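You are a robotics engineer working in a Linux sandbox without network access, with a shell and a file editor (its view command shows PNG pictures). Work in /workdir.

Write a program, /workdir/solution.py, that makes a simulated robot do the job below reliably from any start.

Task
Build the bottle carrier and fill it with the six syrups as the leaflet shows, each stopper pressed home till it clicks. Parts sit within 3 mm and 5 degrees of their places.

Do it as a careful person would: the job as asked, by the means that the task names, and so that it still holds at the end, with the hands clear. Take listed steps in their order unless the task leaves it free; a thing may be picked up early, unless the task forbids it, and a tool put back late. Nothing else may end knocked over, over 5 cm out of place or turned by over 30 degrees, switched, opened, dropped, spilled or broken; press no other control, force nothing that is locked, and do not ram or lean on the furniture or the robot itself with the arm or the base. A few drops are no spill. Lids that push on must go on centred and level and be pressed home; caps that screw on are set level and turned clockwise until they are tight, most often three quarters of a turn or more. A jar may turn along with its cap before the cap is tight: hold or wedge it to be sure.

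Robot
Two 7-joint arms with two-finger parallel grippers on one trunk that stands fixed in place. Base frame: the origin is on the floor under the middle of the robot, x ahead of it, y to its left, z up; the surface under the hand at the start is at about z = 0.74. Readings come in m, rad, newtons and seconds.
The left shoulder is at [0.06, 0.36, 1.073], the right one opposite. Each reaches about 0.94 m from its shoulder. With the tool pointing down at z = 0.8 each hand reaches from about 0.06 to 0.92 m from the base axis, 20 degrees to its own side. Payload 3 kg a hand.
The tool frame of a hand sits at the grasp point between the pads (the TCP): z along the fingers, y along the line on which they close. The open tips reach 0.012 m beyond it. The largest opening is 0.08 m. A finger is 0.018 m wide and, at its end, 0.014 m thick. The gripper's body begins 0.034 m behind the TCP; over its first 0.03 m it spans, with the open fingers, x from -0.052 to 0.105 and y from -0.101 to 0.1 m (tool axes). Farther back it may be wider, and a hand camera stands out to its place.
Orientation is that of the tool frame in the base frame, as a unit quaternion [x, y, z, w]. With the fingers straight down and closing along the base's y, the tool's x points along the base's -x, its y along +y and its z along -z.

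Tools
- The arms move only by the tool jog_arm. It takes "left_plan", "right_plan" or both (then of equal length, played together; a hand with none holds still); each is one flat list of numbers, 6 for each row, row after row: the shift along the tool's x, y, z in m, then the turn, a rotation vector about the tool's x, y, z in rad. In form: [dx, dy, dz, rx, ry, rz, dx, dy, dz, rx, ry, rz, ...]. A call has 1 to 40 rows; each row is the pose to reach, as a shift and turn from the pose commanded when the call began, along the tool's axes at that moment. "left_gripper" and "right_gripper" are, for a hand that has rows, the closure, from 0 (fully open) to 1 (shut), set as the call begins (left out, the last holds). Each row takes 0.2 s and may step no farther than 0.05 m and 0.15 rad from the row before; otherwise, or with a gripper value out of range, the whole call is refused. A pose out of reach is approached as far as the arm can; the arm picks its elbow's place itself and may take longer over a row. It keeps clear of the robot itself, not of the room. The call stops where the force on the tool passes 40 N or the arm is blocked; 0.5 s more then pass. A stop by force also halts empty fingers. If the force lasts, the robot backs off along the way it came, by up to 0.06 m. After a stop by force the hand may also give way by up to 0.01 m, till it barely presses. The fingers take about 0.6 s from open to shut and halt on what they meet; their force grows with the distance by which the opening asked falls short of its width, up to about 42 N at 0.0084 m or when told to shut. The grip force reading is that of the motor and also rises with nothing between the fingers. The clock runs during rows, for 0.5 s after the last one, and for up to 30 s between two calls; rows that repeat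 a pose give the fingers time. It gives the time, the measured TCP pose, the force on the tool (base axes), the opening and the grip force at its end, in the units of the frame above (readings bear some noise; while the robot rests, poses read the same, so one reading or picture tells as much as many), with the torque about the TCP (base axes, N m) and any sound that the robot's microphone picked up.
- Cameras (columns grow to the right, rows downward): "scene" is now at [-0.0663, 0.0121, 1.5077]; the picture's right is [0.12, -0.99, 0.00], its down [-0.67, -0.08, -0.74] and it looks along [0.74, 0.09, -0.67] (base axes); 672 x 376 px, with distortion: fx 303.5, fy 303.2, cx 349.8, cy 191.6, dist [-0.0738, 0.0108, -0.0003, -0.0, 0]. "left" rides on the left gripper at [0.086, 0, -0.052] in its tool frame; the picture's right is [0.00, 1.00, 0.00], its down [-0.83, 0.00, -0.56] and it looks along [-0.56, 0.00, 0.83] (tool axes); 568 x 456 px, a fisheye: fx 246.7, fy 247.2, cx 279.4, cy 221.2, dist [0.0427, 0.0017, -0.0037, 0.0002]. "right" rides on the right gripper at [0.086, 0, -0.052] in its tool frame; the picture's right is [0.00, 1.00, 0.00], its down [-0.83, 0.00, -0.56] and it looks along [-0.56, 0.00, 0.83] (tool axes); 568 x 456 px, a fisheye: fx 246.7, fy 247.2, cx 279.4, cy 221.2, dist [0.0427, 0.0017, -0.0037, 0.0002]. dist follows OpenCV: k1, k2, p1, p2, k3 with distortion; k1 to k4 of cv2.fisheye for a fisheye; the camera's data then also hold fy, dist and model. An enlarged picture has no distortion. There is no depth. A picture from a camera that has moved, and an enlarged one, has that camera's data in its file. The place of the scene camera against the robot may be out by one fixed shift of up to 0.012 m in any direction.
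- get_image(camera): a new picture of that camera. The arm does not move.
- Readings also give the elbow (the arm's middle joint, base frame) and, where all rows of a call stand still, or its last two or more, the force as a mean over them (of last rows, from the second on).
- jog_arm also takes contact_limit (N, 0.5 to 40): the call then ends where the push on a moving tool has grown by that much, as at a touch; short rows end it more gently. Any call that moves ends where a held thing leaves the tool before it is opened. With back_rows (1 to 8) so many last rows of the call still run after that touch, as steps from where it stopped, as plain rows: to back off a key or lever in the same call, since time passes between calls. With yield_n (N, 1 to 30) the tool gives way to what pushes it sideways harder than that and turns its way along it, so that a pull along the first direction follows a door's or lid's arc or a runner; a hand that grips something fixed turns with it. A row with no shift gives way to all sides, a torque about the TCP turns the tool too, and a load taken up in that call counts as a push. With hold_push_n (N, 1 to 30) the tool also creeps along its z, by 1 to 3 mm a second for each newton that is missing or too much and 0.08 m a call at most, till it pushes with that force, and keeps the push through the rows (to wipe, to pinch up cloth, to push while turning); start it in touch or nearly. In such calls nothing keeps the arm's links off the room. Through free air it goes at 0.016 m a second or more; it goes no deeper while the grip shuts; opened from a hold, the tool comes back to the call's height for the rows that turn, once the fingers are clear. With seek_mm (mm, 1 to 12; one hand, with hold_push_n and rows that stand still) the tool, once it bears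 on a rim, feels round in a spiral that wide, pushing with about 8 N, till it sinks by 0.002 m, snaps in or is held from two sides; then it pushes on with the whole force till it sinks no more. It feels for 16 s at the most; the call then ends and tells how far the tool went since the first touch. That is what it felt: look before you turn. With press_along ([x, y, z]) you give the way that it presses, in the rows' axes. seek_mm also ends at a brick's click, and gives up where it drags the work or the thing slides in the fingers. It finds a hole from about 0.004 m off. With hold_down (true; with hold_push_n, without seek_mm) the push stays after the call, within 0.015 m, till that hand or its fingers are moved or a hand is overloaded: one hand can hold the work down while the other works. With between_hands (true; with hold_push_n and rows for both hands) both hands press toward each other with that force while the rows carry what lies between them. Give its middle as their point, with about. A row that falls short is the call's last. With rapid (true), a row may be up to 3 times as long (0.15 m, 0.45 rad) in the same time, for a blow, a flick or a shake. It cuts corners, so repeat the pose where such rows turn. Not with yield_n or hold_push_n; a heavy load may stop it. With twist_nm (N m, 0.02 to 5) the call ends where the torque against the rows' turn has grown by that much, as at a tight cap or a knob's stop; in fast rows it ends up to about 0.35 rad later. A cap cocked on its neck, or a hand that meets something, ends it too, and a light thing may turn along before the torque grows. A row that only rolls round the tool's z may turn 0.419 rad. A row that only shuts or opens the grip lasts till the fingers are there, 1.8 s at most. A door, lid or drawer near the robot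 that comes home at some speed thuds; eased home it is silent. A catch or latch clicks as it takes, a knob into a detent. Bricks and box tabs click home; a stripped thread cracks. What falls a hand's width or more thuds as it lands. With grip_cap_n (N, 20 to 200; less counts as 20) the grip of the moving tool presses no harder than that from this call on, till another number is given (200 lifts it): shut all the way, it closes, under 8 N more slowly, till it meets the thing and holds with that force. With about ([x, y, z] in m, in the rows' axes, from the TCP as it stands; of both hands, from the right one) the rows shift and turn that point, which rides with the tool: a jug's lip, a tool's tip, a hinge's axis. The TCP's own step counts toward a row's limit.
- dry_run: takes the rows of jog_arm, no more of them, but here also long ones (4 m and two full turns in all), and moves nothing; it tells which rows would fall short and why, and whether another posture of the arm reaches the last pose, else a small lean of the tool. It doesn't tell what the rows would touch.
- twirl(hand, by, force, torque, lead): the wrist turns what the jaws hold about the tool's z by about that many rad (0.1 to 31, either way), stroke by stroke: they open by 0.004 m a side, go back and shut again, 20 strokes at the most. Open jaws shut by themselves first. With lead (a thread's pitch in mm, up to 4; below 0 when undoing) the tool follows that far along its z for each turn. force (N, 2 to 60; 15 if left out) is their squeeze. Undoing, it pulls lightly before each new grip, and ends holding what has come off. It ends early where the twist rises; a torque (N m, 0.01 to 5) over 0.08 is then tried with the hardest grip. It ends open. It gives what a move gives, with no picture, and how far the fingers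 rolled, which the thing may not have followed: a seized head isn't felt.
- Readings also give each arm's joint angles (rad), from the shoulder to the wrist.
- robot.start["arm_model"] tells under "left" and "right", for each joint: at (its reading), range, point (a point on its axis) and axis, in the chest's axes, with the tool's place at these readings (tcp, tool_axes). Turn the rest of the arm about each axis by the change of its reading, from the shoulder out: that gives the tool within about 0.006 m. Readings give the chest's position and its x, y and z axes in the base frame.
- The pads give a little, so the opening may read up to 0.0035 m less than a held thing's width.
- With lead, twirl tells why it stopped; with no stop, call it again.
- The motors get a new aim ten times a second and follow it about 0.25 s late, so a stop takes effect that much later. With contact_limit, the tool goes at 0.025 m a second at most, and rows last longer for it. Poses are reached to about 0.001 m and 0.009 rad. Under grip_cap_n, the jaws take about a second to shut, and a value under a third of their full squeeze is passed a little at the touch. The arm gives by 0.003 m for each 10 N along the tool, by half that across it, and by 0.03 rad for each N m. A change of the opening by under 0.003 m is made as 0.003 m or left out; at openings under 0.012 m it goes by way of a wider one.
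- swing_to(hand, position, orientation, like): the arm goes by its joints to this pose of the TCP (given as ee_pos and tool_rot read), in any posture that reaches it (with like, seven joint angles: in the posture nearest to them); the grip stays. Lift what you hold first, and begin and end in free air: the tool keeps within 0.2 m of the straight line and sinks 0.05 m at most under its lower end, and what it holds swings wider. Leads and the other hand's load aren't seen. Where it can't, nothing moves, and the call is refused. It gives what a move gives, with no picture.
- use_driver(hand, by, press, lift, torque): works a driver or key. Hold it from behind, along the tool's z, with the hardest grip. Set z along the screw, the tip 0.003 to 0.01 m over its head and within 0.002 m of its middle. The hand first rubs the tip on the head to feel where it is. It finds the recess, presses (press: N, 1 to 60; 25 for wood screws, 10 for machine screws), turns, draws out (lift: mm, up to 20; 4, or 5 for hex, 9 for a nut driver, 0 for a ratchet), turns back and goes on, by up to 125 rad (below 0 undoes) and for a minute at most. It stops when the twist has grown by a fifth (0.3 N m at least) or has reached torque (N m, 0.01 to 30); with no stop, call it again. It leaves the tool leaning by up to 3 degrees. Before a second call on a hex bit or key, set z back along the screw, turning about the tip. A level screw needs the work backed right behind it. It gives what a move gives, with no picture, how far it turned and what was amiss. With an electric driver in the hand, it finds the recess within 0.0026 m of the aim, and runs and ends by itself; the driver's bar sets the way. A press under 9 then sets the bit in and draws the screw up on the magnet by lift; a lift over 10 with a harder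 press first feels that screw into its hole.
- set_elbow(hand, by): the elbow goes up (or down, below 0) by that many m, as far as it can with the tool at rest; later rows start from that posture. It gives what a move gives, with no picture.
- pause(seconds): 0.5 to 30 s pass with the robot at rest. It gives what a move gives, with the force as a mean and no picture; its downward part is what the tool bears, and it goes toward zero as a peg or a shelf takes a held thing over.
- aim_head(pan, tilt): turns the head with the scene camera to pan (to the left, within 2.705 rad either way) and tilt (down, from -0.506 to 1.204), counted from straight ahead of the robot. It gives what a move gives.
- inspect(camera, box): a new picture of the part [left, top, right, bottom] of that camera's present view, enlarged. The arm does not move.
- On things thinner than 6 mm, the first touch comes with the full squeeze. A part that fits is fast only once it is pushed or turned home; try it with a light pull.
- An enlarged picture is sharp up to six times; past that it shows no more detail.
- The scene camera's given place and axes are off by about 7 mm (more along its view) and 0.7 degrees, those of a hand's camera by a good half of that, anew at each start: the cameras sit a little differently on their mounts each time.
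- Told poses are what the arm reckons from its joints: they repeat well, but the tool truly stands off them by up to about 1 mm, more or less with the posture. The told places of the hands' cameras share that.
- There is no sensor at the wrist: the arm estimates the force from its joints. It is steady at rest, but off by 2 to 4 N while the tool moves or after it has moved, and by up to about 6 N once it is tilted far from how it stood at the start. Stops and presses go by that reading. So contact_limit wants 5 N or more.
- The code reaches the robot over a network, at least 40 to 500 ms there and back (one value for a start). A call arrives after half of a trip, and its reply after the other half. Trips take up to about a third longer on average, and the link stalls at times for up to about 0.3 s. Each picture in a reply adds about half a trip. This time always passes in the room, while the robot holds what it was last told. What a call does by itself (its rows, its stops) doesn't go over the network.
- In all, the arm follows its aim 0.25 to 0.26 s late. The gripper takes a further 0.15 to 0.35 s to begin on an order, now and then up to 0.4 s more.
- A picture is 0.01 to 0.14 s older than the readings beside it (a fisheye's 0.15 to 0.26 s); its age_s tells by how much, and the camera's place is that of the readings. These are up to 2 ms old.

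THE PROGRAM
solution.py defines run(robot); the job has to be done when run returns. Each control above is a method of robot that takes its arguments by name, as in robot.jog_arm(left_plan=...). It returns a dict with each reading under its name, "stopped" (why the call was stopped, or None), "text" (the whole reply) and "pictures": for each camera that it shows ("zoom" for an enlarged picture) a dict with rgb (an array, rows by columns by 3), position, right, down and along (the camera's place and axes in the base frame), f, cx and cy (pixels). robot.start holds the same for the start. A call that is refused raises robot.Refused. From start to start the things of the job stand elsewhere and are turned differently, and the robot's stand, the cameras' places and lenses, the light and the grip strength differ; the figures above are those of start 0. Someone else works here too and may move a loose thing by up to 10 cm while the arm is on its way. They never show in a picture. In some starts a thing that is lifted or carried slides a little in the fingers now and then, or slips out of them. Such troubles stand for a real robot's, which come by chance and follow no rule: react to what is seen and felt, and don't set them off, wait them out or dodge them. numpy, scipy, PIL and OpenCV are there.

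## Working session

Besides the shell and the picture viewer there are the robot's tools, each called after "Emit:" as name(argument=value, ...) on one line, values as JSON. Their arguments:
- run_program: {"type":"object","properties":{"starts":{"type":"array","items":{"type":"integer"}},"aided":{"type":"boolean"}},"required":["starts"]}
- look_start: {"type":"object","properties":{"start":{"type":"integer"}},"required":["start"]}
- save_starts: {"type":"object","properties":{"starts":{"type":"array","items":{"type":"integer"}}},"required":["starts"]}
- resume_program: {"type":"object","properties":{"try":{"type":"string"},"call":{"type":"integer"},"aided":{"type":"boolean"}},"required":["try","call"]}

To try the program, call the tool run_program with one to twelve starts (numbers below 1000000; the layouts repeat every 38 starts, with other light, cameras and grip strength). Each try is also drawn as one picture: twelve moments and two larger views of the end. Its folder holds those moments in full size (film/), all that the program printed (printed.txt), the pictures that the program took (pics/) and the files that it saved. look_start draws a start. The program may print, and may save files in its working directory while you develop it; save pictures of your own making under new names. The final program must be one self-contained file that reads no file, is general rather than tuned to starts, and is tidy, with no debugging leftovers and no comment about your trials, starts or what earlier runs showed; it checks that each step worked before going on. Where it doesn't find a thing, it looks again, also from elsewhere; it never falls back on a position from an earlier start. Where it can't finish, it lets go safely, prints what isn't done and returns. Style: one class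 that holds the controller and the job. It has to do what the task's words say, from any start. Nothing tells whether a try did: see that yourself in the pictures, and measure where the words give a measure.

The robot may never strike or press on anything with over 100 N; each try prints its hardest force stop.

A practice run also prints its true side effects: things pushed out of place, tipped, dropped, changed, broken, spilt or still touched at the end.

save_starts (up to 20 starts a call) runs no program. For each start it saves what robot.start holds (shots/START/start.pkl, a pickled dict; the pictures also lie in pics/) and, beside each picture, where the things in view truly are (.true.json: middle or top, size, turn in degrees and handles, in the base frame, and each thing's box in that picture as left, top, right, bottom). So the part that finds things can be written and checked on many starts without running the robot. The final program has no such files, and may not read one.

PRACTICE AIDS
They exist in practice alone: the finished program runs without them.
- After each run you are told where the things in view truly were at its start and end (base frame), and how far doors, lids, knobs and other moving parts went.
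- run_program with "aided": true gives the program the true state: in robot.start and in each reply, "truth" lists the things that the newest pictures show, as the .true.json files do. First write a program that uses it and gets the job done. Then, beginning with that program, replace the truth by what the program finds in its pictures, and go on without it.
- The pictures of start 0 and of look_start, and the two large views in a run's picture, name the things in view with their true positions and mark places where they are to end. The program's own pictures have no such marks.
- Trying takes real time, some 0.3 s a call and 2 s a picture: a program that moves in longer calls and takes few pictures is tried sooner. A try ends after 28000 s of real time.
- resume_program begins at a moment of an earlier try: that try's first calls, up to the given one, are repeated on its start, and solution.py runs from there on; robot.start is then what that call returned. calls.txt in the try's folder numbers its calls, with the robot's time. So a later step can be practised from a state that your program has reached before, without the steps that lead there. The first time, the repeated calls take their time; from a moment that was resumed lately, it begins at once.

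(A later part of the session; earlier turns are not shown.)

```bash
cd /workdir && cat src/e_grasps.py src/f_robot.py
```

```text
# ------------------------------------------------------------------------------------ grasps
# A grasp is the tool's pose in the frame of the part. The fingers close along the part's y; they
# point along its x at a slope of 0 degrees, and along the way in at 90 degrees.

SLACK = 10 * MM
ROD_LEFT = 0.012
ELBOW_OUT = [-1.7, 0.73, 1.9, 2.2, -0.66, 1.27]


def grasp(x, z, slope, width, cost=0.0, facing=1, y=0.0):
    angle = np.radians(slope)
    tool = axes(np.multiply((x, y, z), MM), (np.cos(angle), 0, -np.sin(angle)),
                facing * np.array([np.sin(angle), 0, np.cos(angle)]))
    return Record(pose=tool, width=width * MM, cost=cost, slope=angle)


def tip_depth(lean):
    """How far the lowest corner of a leaning finger lies under the TCP, in mm."""
    return 12 * np.cos(np.radians(lean)) + 9 * abs(np.sin(np.radians(lean)))


def from_above(xs, tip, width, leans, y=0.0):
    """Grasps of a standing part that bring the finger tips down to the height tip."""
    return [grasp(x, tip + tip_depth(lean), 90 - lean, width, abs(lean) / 40 + abs(abs(x) - abs(xs[0])) / 50, facing, y)
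            for x in xs for lean in leans for facing in ((1, -1) if lean < 15 else (1,))]


def from_beside(zs, tips, width, slopes, facings=(1,)):
    """Grasps of a lying part whose finger tips reach past its axis by tips, the first preferred."""
    return [grasp(tip - tip_depth(slope), z, slope, width,
                  abs(z - zs[0]) / 60 + abs(slope - slopes[0]) / 40 + (tips[0] - tip) / 12, facing)
            for z in zs for tip in tips for slope in slopes for facing in facings]


def fitting(grasps, spins, mouths=(0,), push=0, passes=(), seat=None, aims=((0, 0, 0),) * 3, stages=None):
    return Record(grasps=grasps, turns=[turn(Z, 2 * PI * i / spins) for i in range(spins)],
                  mouths=np.multiply(mouths, MM), push=push, passes=passes, seat=seat, aims=np.multiply(aims, MM),
                  stages=np.multiply(stages or [(mouths[0], 0)], MM))


# For each kind: the grasps with which it can be fitted, its symmetry, how far from home it enters
# each opening on its way (mm), the push that it may take (N), the grasps with which it can be
# handed over, and the cradle that it may lie in. A long part can't be rubbed into its opening, so
# it is aimed at one spot after another (mm outward, sideways and up); the socket of a post is
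# bevelled on its inner side only.
FITTINGS = {
    "crate": fitting(from_above((0,), 34, 8, (0, 12, 22), 65) + from_above((0,), 34, 8, (0, 12, 22), -65), 2),
    "long divider": fitting(from_above((0,), 46, 6, (12, 22)), 2, (52,), 10),
    "short divider": fitting(from_above((-26, 26), 47, 6, (12, 22)), 2, (72, 52, 36), 10),
    "bottle": fitting(from_above((0,), 134, 26, (0, 10, 18)), 16, (72, 52), 8, stages=[(72, 5), (0, 0)]),
    "stopper": fitting(from_above((0,), 15.5, 28, (0, 12, 20, 28, 36, 44)), 16, (15,), 28),
    "post": fitting(from_beside((205, 195), (10, 5.2), 50, (20, 14)), 2, (52,), 10,
                    from_beside((120, 140, 100, 160, 80, 60), (5.2,), 50, (0, -12, 12, -24), (1, -1)),
                    aims=[(out, 0, 0) for out in (-1.1, -1.9, -0.4, -2.7, -1.2, 0.4)]),
    "peg": fitting(from_beside((41,), (14, 8, 4.2), 18, (27, 23)), 24, (20, 12), 12,
                   from_beside((8,), (14, 8), 8, (0,), (1, -1)), block((5, 17), (-14, 14), (21, 47))),
    "rod": fitting(from_beside((238,), (14, 7), 16, (16,)), 24, (235, 27), 8, (),
                   union(block((0, 20), (-14, 14), (29, 41)), block((0, 20), (-14, 14), (209, 221))),
                   [(0, 0, 0), (0, 0, 1.5), (0, 0, -1.5), (0, 1.5, 0), (0, -1.5, 0)], [(235, 35), (27, ROD_LEFT / MM)]),
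}


def variants(kind, where):
    """The poses in which a part of this kind looks the same as at where."""
    if SHAPES[kind].profile is not None:
        where = axes(where[:3, 3], where[:3, 2], X if abs(where[2, 2]) > 0.7 else -Z)
    ends = [where, where @ end_for_end(kind)][:1 + (kind == "rod")]
    return [end @ spin for end in ends for spin in FITTINGS[kind].turns]


def arm_cost(hand, tool):
    """Grows as the arm nears the end of its reach or of its wrist's range, and as the tool leans."""
    if stretch(hand, tool) > 0.697 or tool[2, 2] > 0.2:
        return np.inf
    twist = abs(tool_coords(hand, tool)[5] - middle_twist(hand, tool))
    return (np.inf if twist > 2.7 else (twist / 2.7) ** 4 / 2 + 1.5 * abs(tool[2, 1])
            + max(0.0, stretch(hand, tool) - 0.64) ** 2 / 0.05 ** 2)


def room_cost(hand, tool, width, obstacles):
    """Grows as the open hand or the forearm comes near an obstacle."""
    fingers = clearance(obstacles, apply(tool, finger_points(width + SLACK)), 0.004)
    if fingers < 0.3 * MM:
        return np.inf
    body = clearance(obstacles, apply(tool, HAND_POINTS), 0.015)
    if body < 0.003:
        return np.inf
    forearm = clearance(obstacles, forearm_points(hand, tool), 0.04)
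    return np.inf if forearm < 0.005 else 0.5 * (1 - fingers / 0.004) + (1 - body / 0.015) + 1.5 * (1 - forearm / 0.04)


def best_stance(hand, poses, held, obstacles, bound=np.inf):
    """Cost and part's pose of the best way to hold a part at one of poses, if under the bound."""
    best = bound, None
    for cost, i in sorted((arm_cost(hand, where @ held.pose), i) for i, where in enumerate(poses)):
        if cost >= best[0]:
            break
        cost += room_cost(hand, poses[i] @ held.pose, held.width, obstacles)
        best = (cost, poses[i]) if cost < best[0] else best
    return best if best[1] is not None else (np.inf, None)


def facing_pose(giver, given, taken, place):
    """Pose of an upright part between two facing hands, with the giver's TCP at place."""
    tilt = (taken.slope - given.slope) / 2
    where = axes((0, 0, 0), Z, -SIDE[giver] * Y) @ turn(Y, tilt)
    return pose(place - apply(where, given.pose[:3, 3])) @ where


# --------------------------------------------------------------------------------- the robot

def leaflet():
    """The places of all parts in the order of the leaflet, in the frame of the crate (x to the left)."""
    def slot(kind, hand, place, turned=(0, 0, 0), colour=None, on=None):
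        return Record(kind=kind, hand=hand, place=pose(np.multiply(place, MM), turned),
                      colour=colour or KINDS[kind].colours[0], on=on, part=None, locked=kind != "stopper")

    dividers = [slot("long divider", "right", (0, 0, 8))]
    dividers += [slot("short divider", "right", (x, 0, 8), Z * PI / 2) for x in (32, -32)]
    bottles = [slot("bottle", "left", (x, y, 8), colour=syrup)
               for x, syrup in zip((-64.2, 0, 64.2), SYRUPS) for y in (-32, 32)]
    stoppers = [slot("stopper", "left", (0, 0, 150), on=bottle) for bottle in bottles]
    posts = [slot("post", hand, (103.8 * SIDE[hand], 0, 8)) for hand in ("right", "left")]
    pegs = [slot("peg", hand, (98 * SIDE[hand], 0, 38), Y * SIDE[hand] * PI / 2) for hand in HANDS]
    return dividers + bottles + stoppers + posts + pegs + [slot("rod", "right", (125, 0, 226), -Y * PI / 2)]


class Mishap(Exception):
    """A step did not go as planned and may be tried again."""


class Builder:
    """Drives the robot through the job and keeps track of where every part is."""

    def __init__(self, robot):
        self.robot = robot
        self.readings = dict(robot.start)
        self.aims = {hand: self.tool(hand) for hand in HANDS}
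        self.lenses = robot.start["pictures"]
        self.mounts = {hand: CAMERA_MOUNT for hand in HANDS}
        self.gains = {hand: np.ones(3) for hand in HANDS}
        self.loads = {hand: None for hand in HANDS}
        self.parts, self.crate, self.slots = [], None, leaflet()
        self.calibrated, self.doubts, self.clicks, self.watcher = set(), [], 0, None

    # ---------------------------------------------------------------------------- moving

    def tool(self, hand):
        turned = Rotation.from_quat(self.readings[hand + "_tool_rot"])
        return pose(self.readings[hand + "_ee_pos"], turned.as_rotvec())

    def gap(self, hand):
        return self.readings[hand + "_finger_gap"]

    def force(self, hand):
        return np.array(self.readings[hand + "_force"])

    def rows(self, hand, path):
        steps = [inv(self.aims[hand]) @ tool for tool in path]
        return [float(value) for step in steps for value in (*step[:3, 3], *rotvec_of(step))]

    def jog(self, hand, path, gap=None, **options):
        """Plays a list of tool poses and returns why that was stopped, or None."""
        if gap is not None:
            options[hand + "_gripper"] = float(np.clip(1 - gap / OPENING, 0, 1))
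        while path:
            turns = [norm(rotvec_of(inv(self.aims[hand]) @ tool)) for tool in path[:40]]
            count = next((i for i, angle in enumerate(turns) if angle > 2.6), len(turns))
            self.readings = self.robot.jog_arm(**{hand + "_plan": self.rows(hand, path[:count])}, **options)
            stopped, aim, tool = self.readings["stopped"], path[count - 1], self.tool(hand)
            self.clicks += any(sound in str(self.readings.get("heard")) for sound in ("snap", "click"))
            error = inv(aim) @ tool
            astray = stopped or "seek_mm" in options or norm(error[:3, 3]) > 4 * MM or norm(rotvec_of(error)) > 0.03
            self.aims[hand] = tool if astray else aim @ pose(0.3 * error[:3, 3], 0.15 * rotvec_of(error))
            if self.loads[hand]:
                self.loads[hand].pose = tool @ inv(self.loads[hand].grasp)
            if stopped:
                return stopped
            path = path[count:]
            if astray and path:
                path = path_between(hand, tool, path[0], 0.04) + path[1:]
        return None

    def move(self, hand, *goals, step=0.04, rests=1, **options):
        """Goes through the goals in straight lines and rests at the last."""
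        path = []
        for start, end in zip((self.aims[hand], *goals), goals):
            path += path_between(hand, start, end, step)
        return self.jog(hand, path + path[-1:] * rests, **options)

    def go(self, hand, *goals, **options):
        """A move through free air, which nothing should stop."""
        if stopped := self.move(hand, *goals, **options):
            raise Mishap(f"the {hand} hand was stopped: {stopped}")

    def grip(self, hand, gap):
        self.jog(hand, [self.aims[hand]] * 5, gap=gap)

    def hand_solids(self, hand):
        return placed(union(finger_solids(self.gap(hand)), HAND_BODY), self.tool(hand))

    def obstacles(self, *ignored):
        """The solids of the table and of all parts that are not in a hand."""
        skipped = [id(part) for part in (*ignored, *self.loads.values())]
        return union(TABLE_TOP, *(placed(SHAPES[part.kind].solids, part.pose)
                                  for part in self.parts if id(part) not in skipped))

    def travel(self, hand, goal, margin=0.02, gap=None, **options):
        """Goes to goal as low as it can while hand and load keep clear of everything."""
        start, load = self.aims[hand], self.loads[hand]
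        obstacles = union(self.obstacles(), placed(TABLE_TOP, shift(z=0.02)))
        if norm((goal - start)[:2, 3]) > 0.03:
            obstacles = union(obstacles, *(surroundings(part) for part in self.unfitted()))
        points = [HAND_POINTS[::2], finger_points(max(self.gap(hand), gap or 0))[::3]]
        points = np.vstack(points + ([apply(inv(load.grasp), SHAPES[load.kind].points)] if load else []))
        for height in np.arange(min(start[2, 3], goal[2, 3]), 1.25, 0.015):
            above = raised(start, height), raised(goal, height)
            sweep = [above[0]] + path_between(hand, *above, 0.025, 0.15)
            if all(clearance(obstacles, np.vstack([apply(tool, points), forearm_points(hand, tool)[::3]])) > margin for tool in sweep):
                break
        legs = np.array_split(sweep, 1 + int(norm(goal[:3, 2] - start[:3, 2]) / 0.7))
        for i, leg in enumerate(legs):
            self.go(hand, *[above[0]] * (i == 0 and bool(height > start[2, 3])), leg[-1], gap=gap, rests=0, **options)
            self.mind_elbow(hand, leg[-1])
        self.go(hand, goal, **options)
        if norm(self.tool(hand)[:3, 3] - goal[:3, 3]) > 1.5 * MM:
            self.go(hand, goal)
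        if norm(self.tool(hand)[:3, 3] - goal[:3, 3]) > 5 * MM:
            raise Mishap(f"the {hand} hand does not reach its goal")

    def mind_elbow(self, hand, tool):
        """Keeps the elbow swung outward, so that the forearm is where the plans expect it."""
        def off(swivel):
            return arm_posture(hand, self.aims[hand], swivel)[0] - self.readings[hand + "_elbow"]

        with suppress(self.robot.Refused):
            if norm(off(SWIVEL)) > norm(off(-0.5 * SWIVEL)):
                above = raised(tool, 1.09)
                self.go(hand, above, rests=0)
                self.readings = self.robot.swing_to(
                    hand=hand, position=above[:3, 3].tolist(), orientation=self.readings[hand + "_tool_rot"],
                    like=ELBOW_OUT + self.readings[hand + "_joint angles"][6:])
                self.aims[hand] = self.tool(hand)
            if norm(off(SWIVEL)) > 0.03:
                self.readings = self.robot.set_elbow(hand=hand, by=float(off(SWIVEL)[2]))
                self.aims[hand] = self.tool(hand)

    def park(self, hand):
        resting = tool_pose((0.52, 0.48 * SIDE[hand], 1.1, 0, 0, 0))
        self.watcher = None
        if norm(self.tool(hand)[:3, 3] - resting[:3, 3]) > 0.02:
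            self.travel(hand, resting, 0.04)

    def watch(self, hand):
        """Aims the camera of an empty hand at the crate from the side."""
        if self.watcher != hand:
            way = np.array([0.17, -0.32 * SIDE[hand], -0.25])
            camera = axes(self.crate.pose[:3, 3] + Z * 0.1 - way, way, np.cross(Z, way))
            self.travel(hand, camera @ inv(CAMERA_MOUNT), 0.04, gap=OPENING)
            self.watcher = hand

    # --------------------------------------------------------------------------- looking

    def look(self, hand, points, margin=10):
        """A view of the given points through the camera of that hand."""
        camera = self.tool(hand) @ self.mounts[hand]
        box = fisheye_box(self.lenses[hand], camera, points, margin)
        picture = self.robot.inspect(camera=hand, box=box)["pictures"]["zoom"]
        return make_view(picture, camera, union(*map(self.hand_solids, HANDS)), self.gains[hand])

    def calibrate(self, hand):
        """Finds how the camera sits on the hand from where it sees the fingers."""
        if hand in self.calibrated:
            return
        tool, gap = self.tool(hand), self.gap(hand)
        finger = box_corners((-0.013, gap / 2 - 0.005, -0.028), (0.013, gap / 2 + 0.025, 0.016))
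        views = [self.look(hand, apply(tool, finger * (1, side, 1)), 8) for side in (1, -1)]
        for view in views:
            view.hands = TABLE_TOP
        for offset in [(0, 0, 0), *box_corners([-5 * MM] * 3, [5 * MM] * 3)]:
            for play in (5 * MM, 2 * MM):
                seen, share = fit(finger_shape(gap), pose(offset) @ tool, views, [play] * 3 + [0.007] * 3, views[0].camera)
                offset = seen[:3, 3] - tool[:3, 3]
            if share > 0.8:
                self.mounts[hand] = inv(seen) @ views[0].camera
                self.calibrated.add(hand)
                return

    def overviews(self, hand, again):
        """Views of this hand's half of the table from high above; again, from other places."""
        views, places = [], {"right": (0.04, -0.18, -0.4), "left": (0.15, 0.35, 0.55)}[hand]
        for y in np.array(places) + again * 0.07 * SIDE[hand]:
            self.travel(hand, tool_pose((0.67 - 0.07 * again, y, 1.1, 0, -0.28, PI)), 0.04, gap=OPENING)
            self.calibrate(hand)
            views.append(self.look(hand, box_corners((0.54, y - 0.26, TABLE), (0.98, y + 0.26, TABLE)), 0))
        gains = white_balance(views)
        self.gains[hand] = self.gains[hand] * gains
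        for view in views:
            view.image, view.least = view.image * gains.astype(np.float32), view.least * gains.mean()
        return views

    def survey(self):
        """Finds all parts anew that are not fitted; if some are missing, it looks from elsewhere too."""
        views = []
        for again in (0, 1):
            for hand in HANDS:
                self.park(OTHER[hand])
                views += self.overviews(hand, again)
            former = [part for part in self.unfitted()
                      if part is not self.crate or not self.sight(part, views_of(views, part.pose))]
            self.parts = [part for part in self.parts if all(part is not other for other in former)]
            self.parts += find_parts(views, self.parts, former, self.doubts)
            if len(self.parts) == sum(about.count for about in KINDS.values()):
                break
        crate = next(iter(self.all_of("crate")), None)
        if crate is None:
            raise Mishap("the crate is not to be seen")
        if self.crate is not None and self.crate is not crate:
            self.shift_crate(min(variants("crate", crate.pose), key=lambda where: norm(where - self.crate.pose)))
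            crate.pose = self.crate.pose
        self.crate = crate

    def unfitted(self):
        fixed = [id(slot.part) for slot in self.slots] + [id(load) for load in self.loads.values()]
        return [part for part in self.parts if part.kind != "tray" and id(part) not in fixed]

    def all_of(self, kind):
        return [part for part in self.parts if part.kind == kind]

    def shift_crate(self, where):
        motion = where @ inv(self.crate.pose)
        for part in [self.crate] + [slot.part for slot in self.slots if slot.part]:
            part.pose = motion @ part.pose

    def others(self, part):
        """The solids that may hide something of the part."""
        trays = [placed(solids, shift(z=0.006)) for solids in solids_of(self.all_of("tray")) if part is self.crate]
        return trays + solids_of(other for other in self.parts if other.kind != "tray" and other is not part)

    def side_view(self, points):
        """The watching hand's view of the points, brought into line with what is known of the crate."""
        crate = self.crate
        view = self.look(self.watcher, np.vstack([points, corners_of(crate)]))
        where, share = fit(SHAPES["crate"], crate.pose, [view], [1.5 * MM] * 3 + [0.003] * 3, view.camera, self.others(crate))
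        if share > 0.5:
            view.camera = crate.pose @ inv(where) @ view.camera
        return view

    def look_at(self, hand, part):
        return self.look(hand, corners_of(part), 14)

    def sight(self, part, views, play=3 * MM):
        """Measures a part anew that is not in a hand, and tells whether it is still there."""
        guess = pose((*part.pose[:2, 3], TABLE), Z * heading_of(part.pose)) if part is self.crate else part.pose
        near, far = (measure(part.kind, guess, views, self.others(part), reach) for reach in (0.35 * play, play))
        seen = far if far.share > near.share + 0.03 else near
        least = 0.55 if part.colour != "dark wood" else 0.35 if seen.score > 0.2 else 0.7
        if seen.share < least or seen.colour != part.colour:
            return False
        if part is self.crate:
            self.shift_crate(seen.pose)
        part.pose = seen.pose
        return True

    def sight_load(self, hand, views, play=2 * MM):
        """Measures how the part lies in the fingers: it may slide and swing between them, or sit askew."""
        part, tool = self.loads[hand], self.tool(hand)
        spreads = (play, 0.3 * MM, play, 0.006, 15 * play, 0.006), (6 * MM, MM, 6 * MM, 0.07, 0.12, 0.07)
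        square, askew = (fit(SHAPES[part.kind], tool @ inv(part.grasp), views, spread, tool, self.others(part))
                         for spread in spreads)
        where, share = askew if askew[1] > square[1] + 0.12 else square
        if share > 0.4:
            part.pose, part.grasp = where, inv(where) @ tool
        return share > 0.4
```

```bash
cd /workdir && cat src/g_handling.py src/h_job.py
```

```text
    # -------------------------------------------------------------------------- grasping

    def plan_pick(self, hand, part, grasps, goal=None):
        """The best of the grasps for taking the part and, if given, for setting it at the goal.

        A post that lies on its edge may be taken askew, since the fingers roll it into line.
        """
        seat = FITTINGS[part.kind].seat
        starts, around = variants(part.kind, part.pose), self.obstacles()
        if seat and middle_of(part)[2] > TABLE + 0.017:
            around = union(around, placed(seat, starts[0]))
        best = Record(cost=np.inf)
        for skew in (0, 0.1, -0.1, 0.2, -0.2) if part.kind == "post" else (0,):
            for held in sorted(grasps, key=lambda held: held.cost):
                base = held.cost + 6 * abs(skew)
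                cost, start = best_stance(hand, [start @ turn(Z, skew) for start in starts], held, around, best.cost - base)
                more, end = (0, None) if goal is None or start is None else self.plan_goal(hand, part, held, goal)
                if base + cost + more < best.cost:
                    best = Record(cost=base + cost + more, hand=hand, part=part, held=held, start=start, skew=skew, end=end)
        return best

    def plan_goal(self, hand, part, held, goal):
        around = union(self.obstacles(part), placed(SHAPES[part.kind].solids, goal))
        ends = [end for end in variants(part.kind, goal) if end[:3, 2] @ goal[:3, 2] > 0]
        if part.kind == "rod":
            around, ends = self.obstacles(part), [end @ shift(z=ROD_LEFT) for end in ends]
        return best_stance(hand, ends, held, around)

    def close_on(self, hand, part, held):
        """Moves the open fingers round the part, shuts them, and checks that they hold it."""
        before, target = self.aims[hand], part.pose @ held.pose
        if self.move(hand, target, step=0.004, contact_limit=8):
            self.move(hand, self.aims[hand] @ shift(z=-0.5 * MM), rests=0)
        arrived = norm(self.tool(hand)[:3, 3] - target[:3, 3]) < 3.5 * MM
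        if arrived:
            self.grip(hand, 0)
        if not arrived or not -3.5 * MM < self.gap(hand) - held.width < 2 * MM:
            self.grip(hand, held.width + SLACK)
            self.move(hand, before)
            raise Mishap(f"the {part.kind} was not where the fingers went for it")
        self.loads[hand], part.grasp, part.width = part, held.pose, self.gap(hand)

    def pick(self, plan):
        hand, part, held = plan.hand, plan.part, plan.held
        part.pose = plan.start @ turn(Z, -plan.skew)
        self.park(OTHER[hand])
        self.travel(hand, shift(z=0.05) @ plan.start @ held.pose, gap=held.width + 2 * SLACK)
        if not self.sight(part, [self.look_at(hand, part)]):
            self.forget(part)
            raise Mishap(f"the {part.kind} is not where it was")
        part.origin, part.pose = part.pose, part.pose @ turn(Z, plan.skew)
        self.move(hand, shift(z=0.03) @ part.pose @ held.pose, gap=held.width + SLACK, rests=0)
        self.close_on(hand, part, held)
        self.move(hand, shift(z=0.02) @ self.aims[hand], step=0.005, rests=0)
        self.check_load(hand)

    def forget(self, part):
        """Strikes a part off the list, so that it is sought anew, and doubts what looks like it there."""
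        self.parts = [other for other in self.parts if other is not part]
        self.doubts.append(part)

    def holds(self, hand):
        return self.loads[hand] is not None and abs(self.gap(hand) - self.loads[hand].width) < 2.5 * MM

    def check_load(self, hand):
        if not self.holds(hand):
            raise Mishap(f"the {self.loads[hand].kind} slipped out of the fingers")

    def release(self, hand, back=0.035):
        part, self.loads[hand] = self.loads[hand], None
        self.grip(hand, part.width + SLACK)
        self.move(hand, self.aims[hand] @ shift(z=-back), step=0.012)

    def free_places(self, hand, part):
        """Poses in which the part could rest: where it lay, then on free spots of the table."""
        yield part.origin
        obstacles, model = self.obstacles(), SHAPES[part.kind]
        rest = KINDS[part.kind].rests[0][0]
        rest = shift(z=TABLE - apply(rest, model.points)[:, 2].min()) @ rest
        for y in self.crate.pose[1, 3] + np.arange(0, 0.5, 0.04) * SIDE[hand]:
            for x, angle in product(self.crate.pose[0, 3] + np.array([0.17, 0.11, 0.04]), np.arange(8) * PI / 4):
                for lift in (0, 0.004):
                    where = shift(x, y, lift) @ turn(Z, angle) @ rest
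                    if clearance(obstacles, apply(shift(z=0.003) @ where, model.points), 0.003) > 0.002:
                        yield where
                        break

    def put_down(self, hand):
        """Sets the load back where it lay, or on a free spot, and lets go."""
        part, obstacles = self.loads[hand], self.obstacles()
        held = Record(pose=part.grasp, width=part.width)
        for lift, where in product((0.006, 0.018), self.free_places(hand, part)):
            ends = [shift(z=lift) @ end for end in variants(part.kind, where) if end[:3, 2] @ where[:3, 2] > 0]
            cost, end = best_stance(hand, ends, held, obstacles)
            if cost < 3:
                self.park(OTHER[hand])
                self.travel(hand, shift(z=0.025) @ end @ part.grasp)
                self.move(hand, shift(z=-lift - MM) @ end @ part.grasp, step=0.002, contact_limit=6)
                self.release(hand)
                return
        raise Mishap(f"there is no room to put the {part.kind} down")

    def hand_over(self, giver, given, taken):
        """Passes the load to the other hand, over the table and as low as there is room."""
        taker, part, obstacles = OTHER[giver], self.loads[giver], self.obstacles()
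        for height in np.arange(0.96, 1.2, 0.02):
            where = facing_pose(giver, given, taken, (self.crate.pose[0, 3] - 0.01, self.crate.pose[1, 3] - 0.22, height))
            tools = where @ given.pose, where @ turn(Z, PI) @ taken.pose
            points = [apply(tool @ shift(z=z), HAND_POINTS) for tool in tools for z in (0, -0.06)]
            if clearance(obstacles, np.vstack([*points, apply(where, SHAPES[part.kind].points)])) > 0.03:
                break
        self.travel(giver, where @ part.grasp, 0.03)
        self.check_load(giver)
        self.sight_load(giver, [self.look_at(giver, part)])
        self.travel(taker, shift(y=0.06 * SIDE[taker]) @ part.pose @ turn(Z, PI) @ taken.pose, 0.03, gap=taken.width + 2 * SLACK)
        where, share = fit(SHAPES[part.kind], part.pose, [self.look_at(taker, part)],
                           [2 * MM] * 3 + [0.02] * 3, self.tool(giver), self.others(part))
        part.pose = (where if share > 0.4 else part.pose) @ turn(Z, PI)
        self.move(taker, shift(y=0.025 * SIDE[taker]) @ part.pose @ taken.pose, rests=0)
        self.close_on(taker, part, taken)
        self.loads[giver] = None
        self.grip(giver, given.width + 2 * SLACK)
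        self.move(giver, self.aims[giver] @ shift(z=-0.06), step=0.015, rests=0)
        self.check_load(taker)

    def drag_clear(self, post):
        """Drags a post sideways under the finger tips, to where the fingers will fit round it."""
        hand = min(HANDS, key=lambda hand: norm(middle_of(post) - shoulder_of(hand)))
        around, start = self.obstacles(post), min(variants("post", post.pose), key=lambda where: where[2, 0])
        on_top = min((start @ grasp(-18, 120, 0, 0, facing=facing).pose for facing in (1, -1)),
                     key=lambda tool: arm_cost(hand, tool))
        for way in np.outer((0.025, -0.025, 0.05, -0.05), np.cross(start[:3, 2], Z)):
            post.pose = pose(way) @ start
            if (clearance(around, apply(shift(z=0.003) @ post.pose, SHAPES["post"].points)) > 0
                    and self.plan_pick(hand, post, FITTINGS["post"].passes).cost < np.inf):
                self.park(OTHER[hand])
                self.travel(hand, shift(z=0.02) @ on_top, gap=0.02)
                self.move(hand, on_top, step=0.004, contact_limit=6)
                self.move(hand, pose(way) @ self.aims[hand], step=0.003, hold_push_n=5)
                self.move(hand, shift(z=0.05) @ self.tool(hand))
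                return
        post.pose = start

    def loose_parts(self, slot):
        return [part for part in self.unfitted() if (part.kind, part.colour) == (slot.kind, slot.colour)]

    def plan_fetch(self, slot):
        """The best way to pick up a part for the slot, with the number of times it has to change hands."""
        fitting, plans = FITTINGS[slot.kind], [Record(cost=np.inf)]
        for part in self.loose_parts(slot):
            plans.append(self.plan_pick(slot.hand, part, fitting.grasps, self.goal(slot)))
            for passes, first in ((1, OTHER[slot.hand]), (2, slot.hand)):
                plans.append(self.plan_pick(first, part, fitting.passes))
                plans[-1].cost, plans[-1].passes = plans[-1].cost + 3 * passes, passes
        return min(plans, key=lambda plan: plan.cost)

    def fetch(self, slot):
        """Brings a part for the slot into the slot's hand, held so that it can be fitted."""
        fitting, hand, goal, plan = FITTINGS[slot.kind], slot.hand, self.goal(slot), self.plan_fetch(slot)
        for post in self.loose_parts(slot) if slot.kind == "post" else ():
            if plan.cost == np.inf:
                self.drag_clear(post)
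                plan = self.plan_fetch(slot)
        if plan.cost == np.inf:
            self.doubts += self.loose_parts(slot)
            raise Mishap(f"no {slot.kind} can be reached")
        self.pick(plan)
        held = plan.held
        if plan.end is None:
            last = min(fitting.grasps, key=lambda last: last.cost + self.plan_goal(hand, plan.part, last, goal)[0])
            if plan.passes == 2:
                between = next(other for other in fitting.passes if abs(other.pose[2, 3] - held.pose[2, 3]) > 0.03)
                self.hand_over(hand, held, between)
                held = between
            self.hand_over(OTHER[hand], held, last)
            self.park(OTHER[hand])
            held = last
        return held

    # --------------------------------------------------------------------------- fitting

    def goal(self, slot):
        if slot.on:
            return axes(apply(slot.on.part.pose, slot.place[:3, 3]), Z, X)
        if slot.kind == "rod":
            near, far = (apply(other.part.pose, (0, 0, 0.218)) for other in self.slots if other.kind == "post")
            way, middle = unit(far - near), (far + near) / 2
            return axes(middle + (0.125 + 0.7 * (self.crate.pose[:3, 3] - middle)[:2] @ way[:2]) * way, -way, -Z)
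        return self.crate.pose @ slot.place

    def bases(self, slot):
        """The parts that take the one of this slot."""
        if slot.kind == "rod":
            return [other.part for other in self.slots if other.kind == "post"]
        return [slot.on.part if slot.on else self.crate]

    def matching(self, slot, where):
        """The goal of the slot, turned about its axis to lie nearest to where."""
        goal = self.goal(slot)
        if SHAPES[slot.kind].profile is not None:
            return axes(goal[:3, 3], goal[:3, 2], where[:3, 0])
        return max(variants(slot.kind, goal), key=lambda variant: variant[:3, 0] @ where[:3, 0])

    def height_in(self, slot, part):
        """How far the part still has to go in."""
        return (inv(self.goal(slot)) @ part.pose)[2, 3]

    def observe(self, slot, part, detail, play):
        """Measures the part and its bases anew, with a close look at the points in detail.

        Returns whether the part was seen, and whether the bases were.
        """
        hand, bases = slot.hand, self.bases(slot)
        whole = np.vstack([corners_of(other) for other in (part, *bases)])
        views = [self.look(hand, detail, 20), self.look(hand, whole)]
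        if self.watcher:
            self.sight(self.crate, views)
            views.append(self.side_view(whole))
        based = all([self.sight(base, views) for base in bases])
        return self.sight_load(hand, views, play) if self.loads[hand] else self.sight(part, views, play), based

    def line_up(self, slot, mouth, offset):
        """Brings the load just before an opening on its way in, by sight of both."""
        hand, part, end = slot.hand, self.loads[slot.hand], SHAPES[slot.kind].corners * (1, 1, 0)
        for play in (5 * MM, 2 * MM, 2 * MM, 2 * MM):
            self.check_load(hand)
            opening = apply(self.matching(slot, part.pose) @ shift(z=mouth), 1.3 * end)
            seen, based = self.observe(slot, part, np.vstack([apply(part.pose, end), opening]), play)
            if not seen:
                raise Mishap(f"the {slot.kind} can't be seen in the fingers")
            if not based:
                raise Mishap(f"the place of the {slot.kind} is not where it was")
            wanted = pose(offset) @ self.matching(slot, part.pose) @ shift(z=mouth + 4 * MM)
            lead = part.pose[:3, 3] - self.tool(hand)[:3, 3] + self.aims[hand][:3, 3]
            if norm(wanted[:3, 3] - lead) < 2 * MM and norm(rotvec_of(inv(part.pose) @ wanted)) < 0.012:
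                self.move(hand, pose(wanted[:3, 3] - lead) @ self.aims[hand], rests=0)
                return
            if self.move(hand, wanted @ part.grasp, step=0.004, contact_limit=7):
                self.move(hand, pose(wanted[:3, 2] * 4 * MM) @ self.aims[hand])

    def slide(self, slot, start, end, limit):
        """Moves the hand along the way in, slowly where the part may snag; tells whether it met something."""
        heights, snags = [start], np.r_[FITTINGS[slot.kind].mouths, 0, end]
        while heights[-1] > end:
            heights.append(max(end, heights[-1] - (1 if np.abs(snags - heights[-1]).min() < 7 * MM else 4) * MM))
        back = self.goal(slot)[:3, 2]
        path = [pose(back * (height - start)) @ self.aims[slot.hand] for height in heights]
        return self.jog(slot.hand, path[1:] + path[-1:], contact_limit=limit)

    def advance(self, slot, end):
        """Takes the load in till it is that far from home, feeling for the way where it snags."""
        hand, part, push = slot.hand, self.loads[slot.hand], FITTINGS[slot.kind].push
        for _ in range(4):
            stopped = self.slide(slot, self.height_in(slot, part), end or -2 * MM, 7)
            self.check_load(hand)
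            if stopped and self.height_in(slot, part) > end + 2.5 * MM:
                self.observe(slot, part, corners_of(part), 2 * MM)
            height = self.height_in(slot, part)
            if not stopped or height < end + 2.5 * MM:
                return True
            if FITTINGS[slot.kind].aims.any():
                break
            along = -self.goal(slot)[:3, 2] @ self.aims[hand][:3, :3]
            self.jog(hand, [self.aims[hand]] * 2, hold_push_n=min(push, 12), seek_mm=3, press_along=along.tolist())
            if self.height_in(slot, part) > height - 1.5 * MM:
                break
        return False

    def relieve(self, slot, unloaded):
        """Takes the push off the part, given the force that was read before it."""
        back = self.goal(slot)[:3, 2]
        push = (self.force(slot.hand) - unloaded) @ back
        if push > 5:
            self.move(slot.hand, pose(back * push * 0.3 * MM) @ self.aims[slot.hand], rests=0)

    def withdraw(self, slot, mouth):
        """Draws the load straight back till it is clear of an opening."""
        way = mouth + 0.012 - self.height_in(slot, self.loads[slot.hand])
        if way > 0:
            self.move(slot.hand, pose(self.goal(slot)[:3, 2] * way) @ self.aims[slot.hand], step=0.004)

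    def enter(self, slot, mouth, end):
        """Takes the load through an opening, on to that far from home."""
        for aim in FITTINGS[slot.kind].aims:
            self.line_up(slot, mouth, self.crate.pose[:3, :3] @ aim * SIDE[slot.hand])
            if self.advance(slot, end):
                return
            self.withdraw(slot, mouth)
        raise Mishap(f"the {slot.kind} does not go in")

    def approach(self, slot, part, held, height):
        """Takes the hand to where it would hold the part that far before its place."""
        end = self.plan_goal(slot.hand, part, held, self.goal(slot))[1]
        if end is None:
            raise Mishap(f"the place of the {slot.kind} is out of reach")
        if slot.kind.endswith(("divider", "rod")):
            self.watch(OTHER[slot.hand])
        tool = part.grasp if self.loads[slot.hand] else held.pose @ shift(z=-0.04)
        self.travel(slot.hand, self.matching(slot, end) @ shift(z=height) @ tool, 0.015, step=0.03)

    def insert(self, slot, held):
        hand, part, fitting = slot.hand, self.loads[slot.hand], FITTINGS[slot.kind]
        self.approach(slot, part, held, fitting.mouths[0] + 0.02)
        self.check_load(hand)
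        unloaded, clicks = self.force(hand), self.clicks
        try:
            for mouth, end in fitting.stages:
                self.enter(slot, mouth, end)
            if slot.kind == "stopper" and self.clicks == clicks:
                self.slide(slot, 0, -0.012, fitting.push - 4)
            self.relieve(slot, unloaded)
        except Mishap:
            if self.holds(hand):
                self.withdraw(slot, fitting.mouths[0])
                raise
            if slot.kind != "rod":
                part.pose = self.matching(slot, part.pose)
        self.release(hand)
        slot.locked |= self.clicks > clicks
        self.settle(slot, part, held)

    def press(self, slot, part, held, beyond):
        """Pushes on the part's end with the shut fingers till it is that far past home, or won't go on."""
        hand, clicks = slot.hand, self.clicks
        height, tool = self.height_in(slot, part), held.pose.copy()
        tool[2, 3] = SHAPES[slot.kind].corners[:, 2].max() + (tip_depth(90 - np.degrees(held.slope)) + 5) * MM
        tool = self.matching(slot, part.pose) @ shift(z=height) @ tool
        self.move(hand, tool @ shift(z=-0.03), gap=0, rests=4)
        if not self.move(hand, tool, step=0.004, contact_limit=8):
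            self.slide(slot, height + 5 * MM, -beyond, FITTINGS[slot.kind].push + 4)
        self.move(hand, tool, tool @ shift(z=-0.035), step=0.012, gap=None)
        slot.locked |= self.clicks > clicks

    def stands_in(self, slot, part):
        """Whether the part is in line with the slot and has entered it, though it may not be home."""
        error = inv(self.matching(slot, part.pose)) @ part.pose
        return (norm(apply(error, SHAPES[slot.kind].middle)[:2]) < 4 * MM and error[2, 2] > np.cos(0.09)
                and -0.012 < error[2, 3] < FITTINGS[slot.kind].mouths[-1])

    def sight_rod(self, slot, rod):
        """Measures how far the rod is through the posts, in one view that shows all three."""
        self.watch(OTHER[slot.hand])
        views = [self.side_view(np.vstack([corners_of(part) for part in (rod, *self.bases(slot))]))]
        for post in self.bases(slot):
            self.sight(post, views)
        guess = self.matching(slot, rod.pose) @ shift(z=self.height_in(slot, rod))
        spread = (0.3 * MM, 0.3 * MM, 8 * MM, 0.002, 0.002, 1e-4)
        rod.pose, share = fit(SHAPES["rod"], guess, views, spread, guess @ shift(z=0.125), self.others(rod))
        return share > 0.55

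    def settle(self, slot, part, held):
        """Checks by sight that a part which was let go is in its place, and pushes it home if it stands out."""
        beyond = 0.0
        for _ in range(6):
            seen = self.sight_rod(slot, part) if slot.kind == "rod" else self.observe(slot, part, corners_of(part), 3 * MM)[0]
            log('error', seen, fmt(inv(self.matching(slot, part.pose)) @ part.pose))
            if not (seen and self.stands_in(slot, part)):
                if self.watcher:
                    break
                self.watch(OTHER[slot.hand])
            elif slot.locked and self.height_in(slot, part) < {"peg": 1.4, "rod": 0.8}.get(slot.kind, 3) * MM:
                slot.part = part
                return
            else:
                beyond += min(self.height_in(slot, part), 2 * MM)
                self.press(slot, part, held, beyond if slot.locked else 0.015)
        if slot.kind == "stopper" and slot.locked:
            slot.part = part
            return
        raise Mishap(f"the {slot.kind} is not in its place")

    def fill(self, slot):
        """Fits a part into the slot, or finishes one that is in it already."""
        for part in self.loose_parts(slot):
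            if self.stands_in(slot, part):
                goal = self.goal(slot)
                held = min(FITTINGS[slot.kind].grasps, key=lambda held: held.cost + self.plan_goal(slot.hand, part, held, goal)[0])
                self.park(OTHER[slot.hand])
                self.approach(slot, part, held, self.height_in(slot, part))
                return self.settle(slot, part, held)
        self.insert(slot, self.fetch(slot))
    # --------------------------------------------------------------------------- the job

    def place_crate(self):
        """Sets the crate across the front of the gap between the trays, where both arms reach it."""
        trays, crate = [middle_of(tray) for tray in self.all_of("tray")], self.crate
        if len(trays) < 2:
            raise Mishap("a tray is not to be seen")
        inside = [slot.part for slot in self.slots if slot.part]
        around, outline = self.obstacles(crate, *inside), SHAPES["crate"].points + Z * 0.006
        goals = [pose(np.mean(trays, axis=0) * (1, 1, 0) + (x, y, TABLE), Z * PI / 2)
                 for x in (-0.095, -0.07, -0.045, -0.02) for y in (0, -0.02, 0.02)]
        goal = max(goals, key=lambda goal: clearance(around, apply(goal, outline), 0.005))
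        if not inside and (norm((crate.pose - goal)[:2, 3]) > 0.015 or abs(crate.pose[0, 0]) > 0.08):
            self.carry_crate(goal)
        if not inside and crate.pose[1, 0] < 0:
            crate.pose = crate.pose @ turn(Z, PI)

    def carry_crate(self, goal):
        crate = self.crate
        plan = min((self.plan_pick(hand, crate, FITTINGS["crate"].grasps, goal) for hand in HANDS), key=lambda plan: plan.cost)
        if plan.cost == np.inf:
            raise Mishap("the crate can't be reached")
        self.pick(plan)
        hand, start = plan.hand, crate.pose
        first, last = (tool_coords(hand, where @ crate.grasp)[5] for where in (start, plan.end))
        way = [pose((1 - k) * start[:3, 3] + k * (plan.end[:3, 3] + Z * 0.02), Z * (heading_of(start) + k * (last - first)))
               for k in np.linspace(0.1, 1, 10)]
        if self.move(hand, *[where @ crate.grasp for where in way], step=0.01):
            raise Mishap("the crate did not get to its place")
        self.move(hand, plan.end @ crate.grasp, step=0.002, contact_limit=8)
        self.release(hand, 0.06)
        if not self.sight(crate, [self.look_at(hand, crate)]):
            raise Mishap("the crate is not where it was set down")

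    def empty_hands(self):
        """Puts down what is still held, forgets what was lost, and lifts the hands."""
        for hand in HANDS:
            if self.holds(hand):
                self.put_down(hand)
            elif self.loads[hand]:
                self.loads[hand].pose, self.loads[hand] = self.loads[hand].origin, None
        for hand in HANDS:
            if self.aims[hand][2, 3] < 1.08:
                self.move(hand, raised(self.aims[hand], 1.08), rests=0)

    def build(self):
        """Does the job. After a mishap it takes stock and goes on, unless one step fails again and again."""
        for hand in HANDS:
            self.calibrate(hand)
        failures = []
        while self.open_slots() and failures.count(len(self.open_slots())) < 5:
            try:
                self.empty_hands()
                self.survey()
                self.place_crate()
                for slot in self.open_slots():
                    self.fill(slot)
            except (Mishap, self.robot.Refused) as mishap:
                print(f"Trouble: {mishap}.")
                failures.append(len(self.open_slots()))
        with suppress(Mishap, self.robot.Refused):
            self.empty_hands()
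            for hand in HANDS:
                self.park(hand)
        for slot in self.open_slots():
            print(f"Not done: a {slot.kind} is not fitted.")

    def open_slots(self):
        return [slot for slot in self.slots if not slot.part]


def run(robot):
    Builder(robot).build()
```

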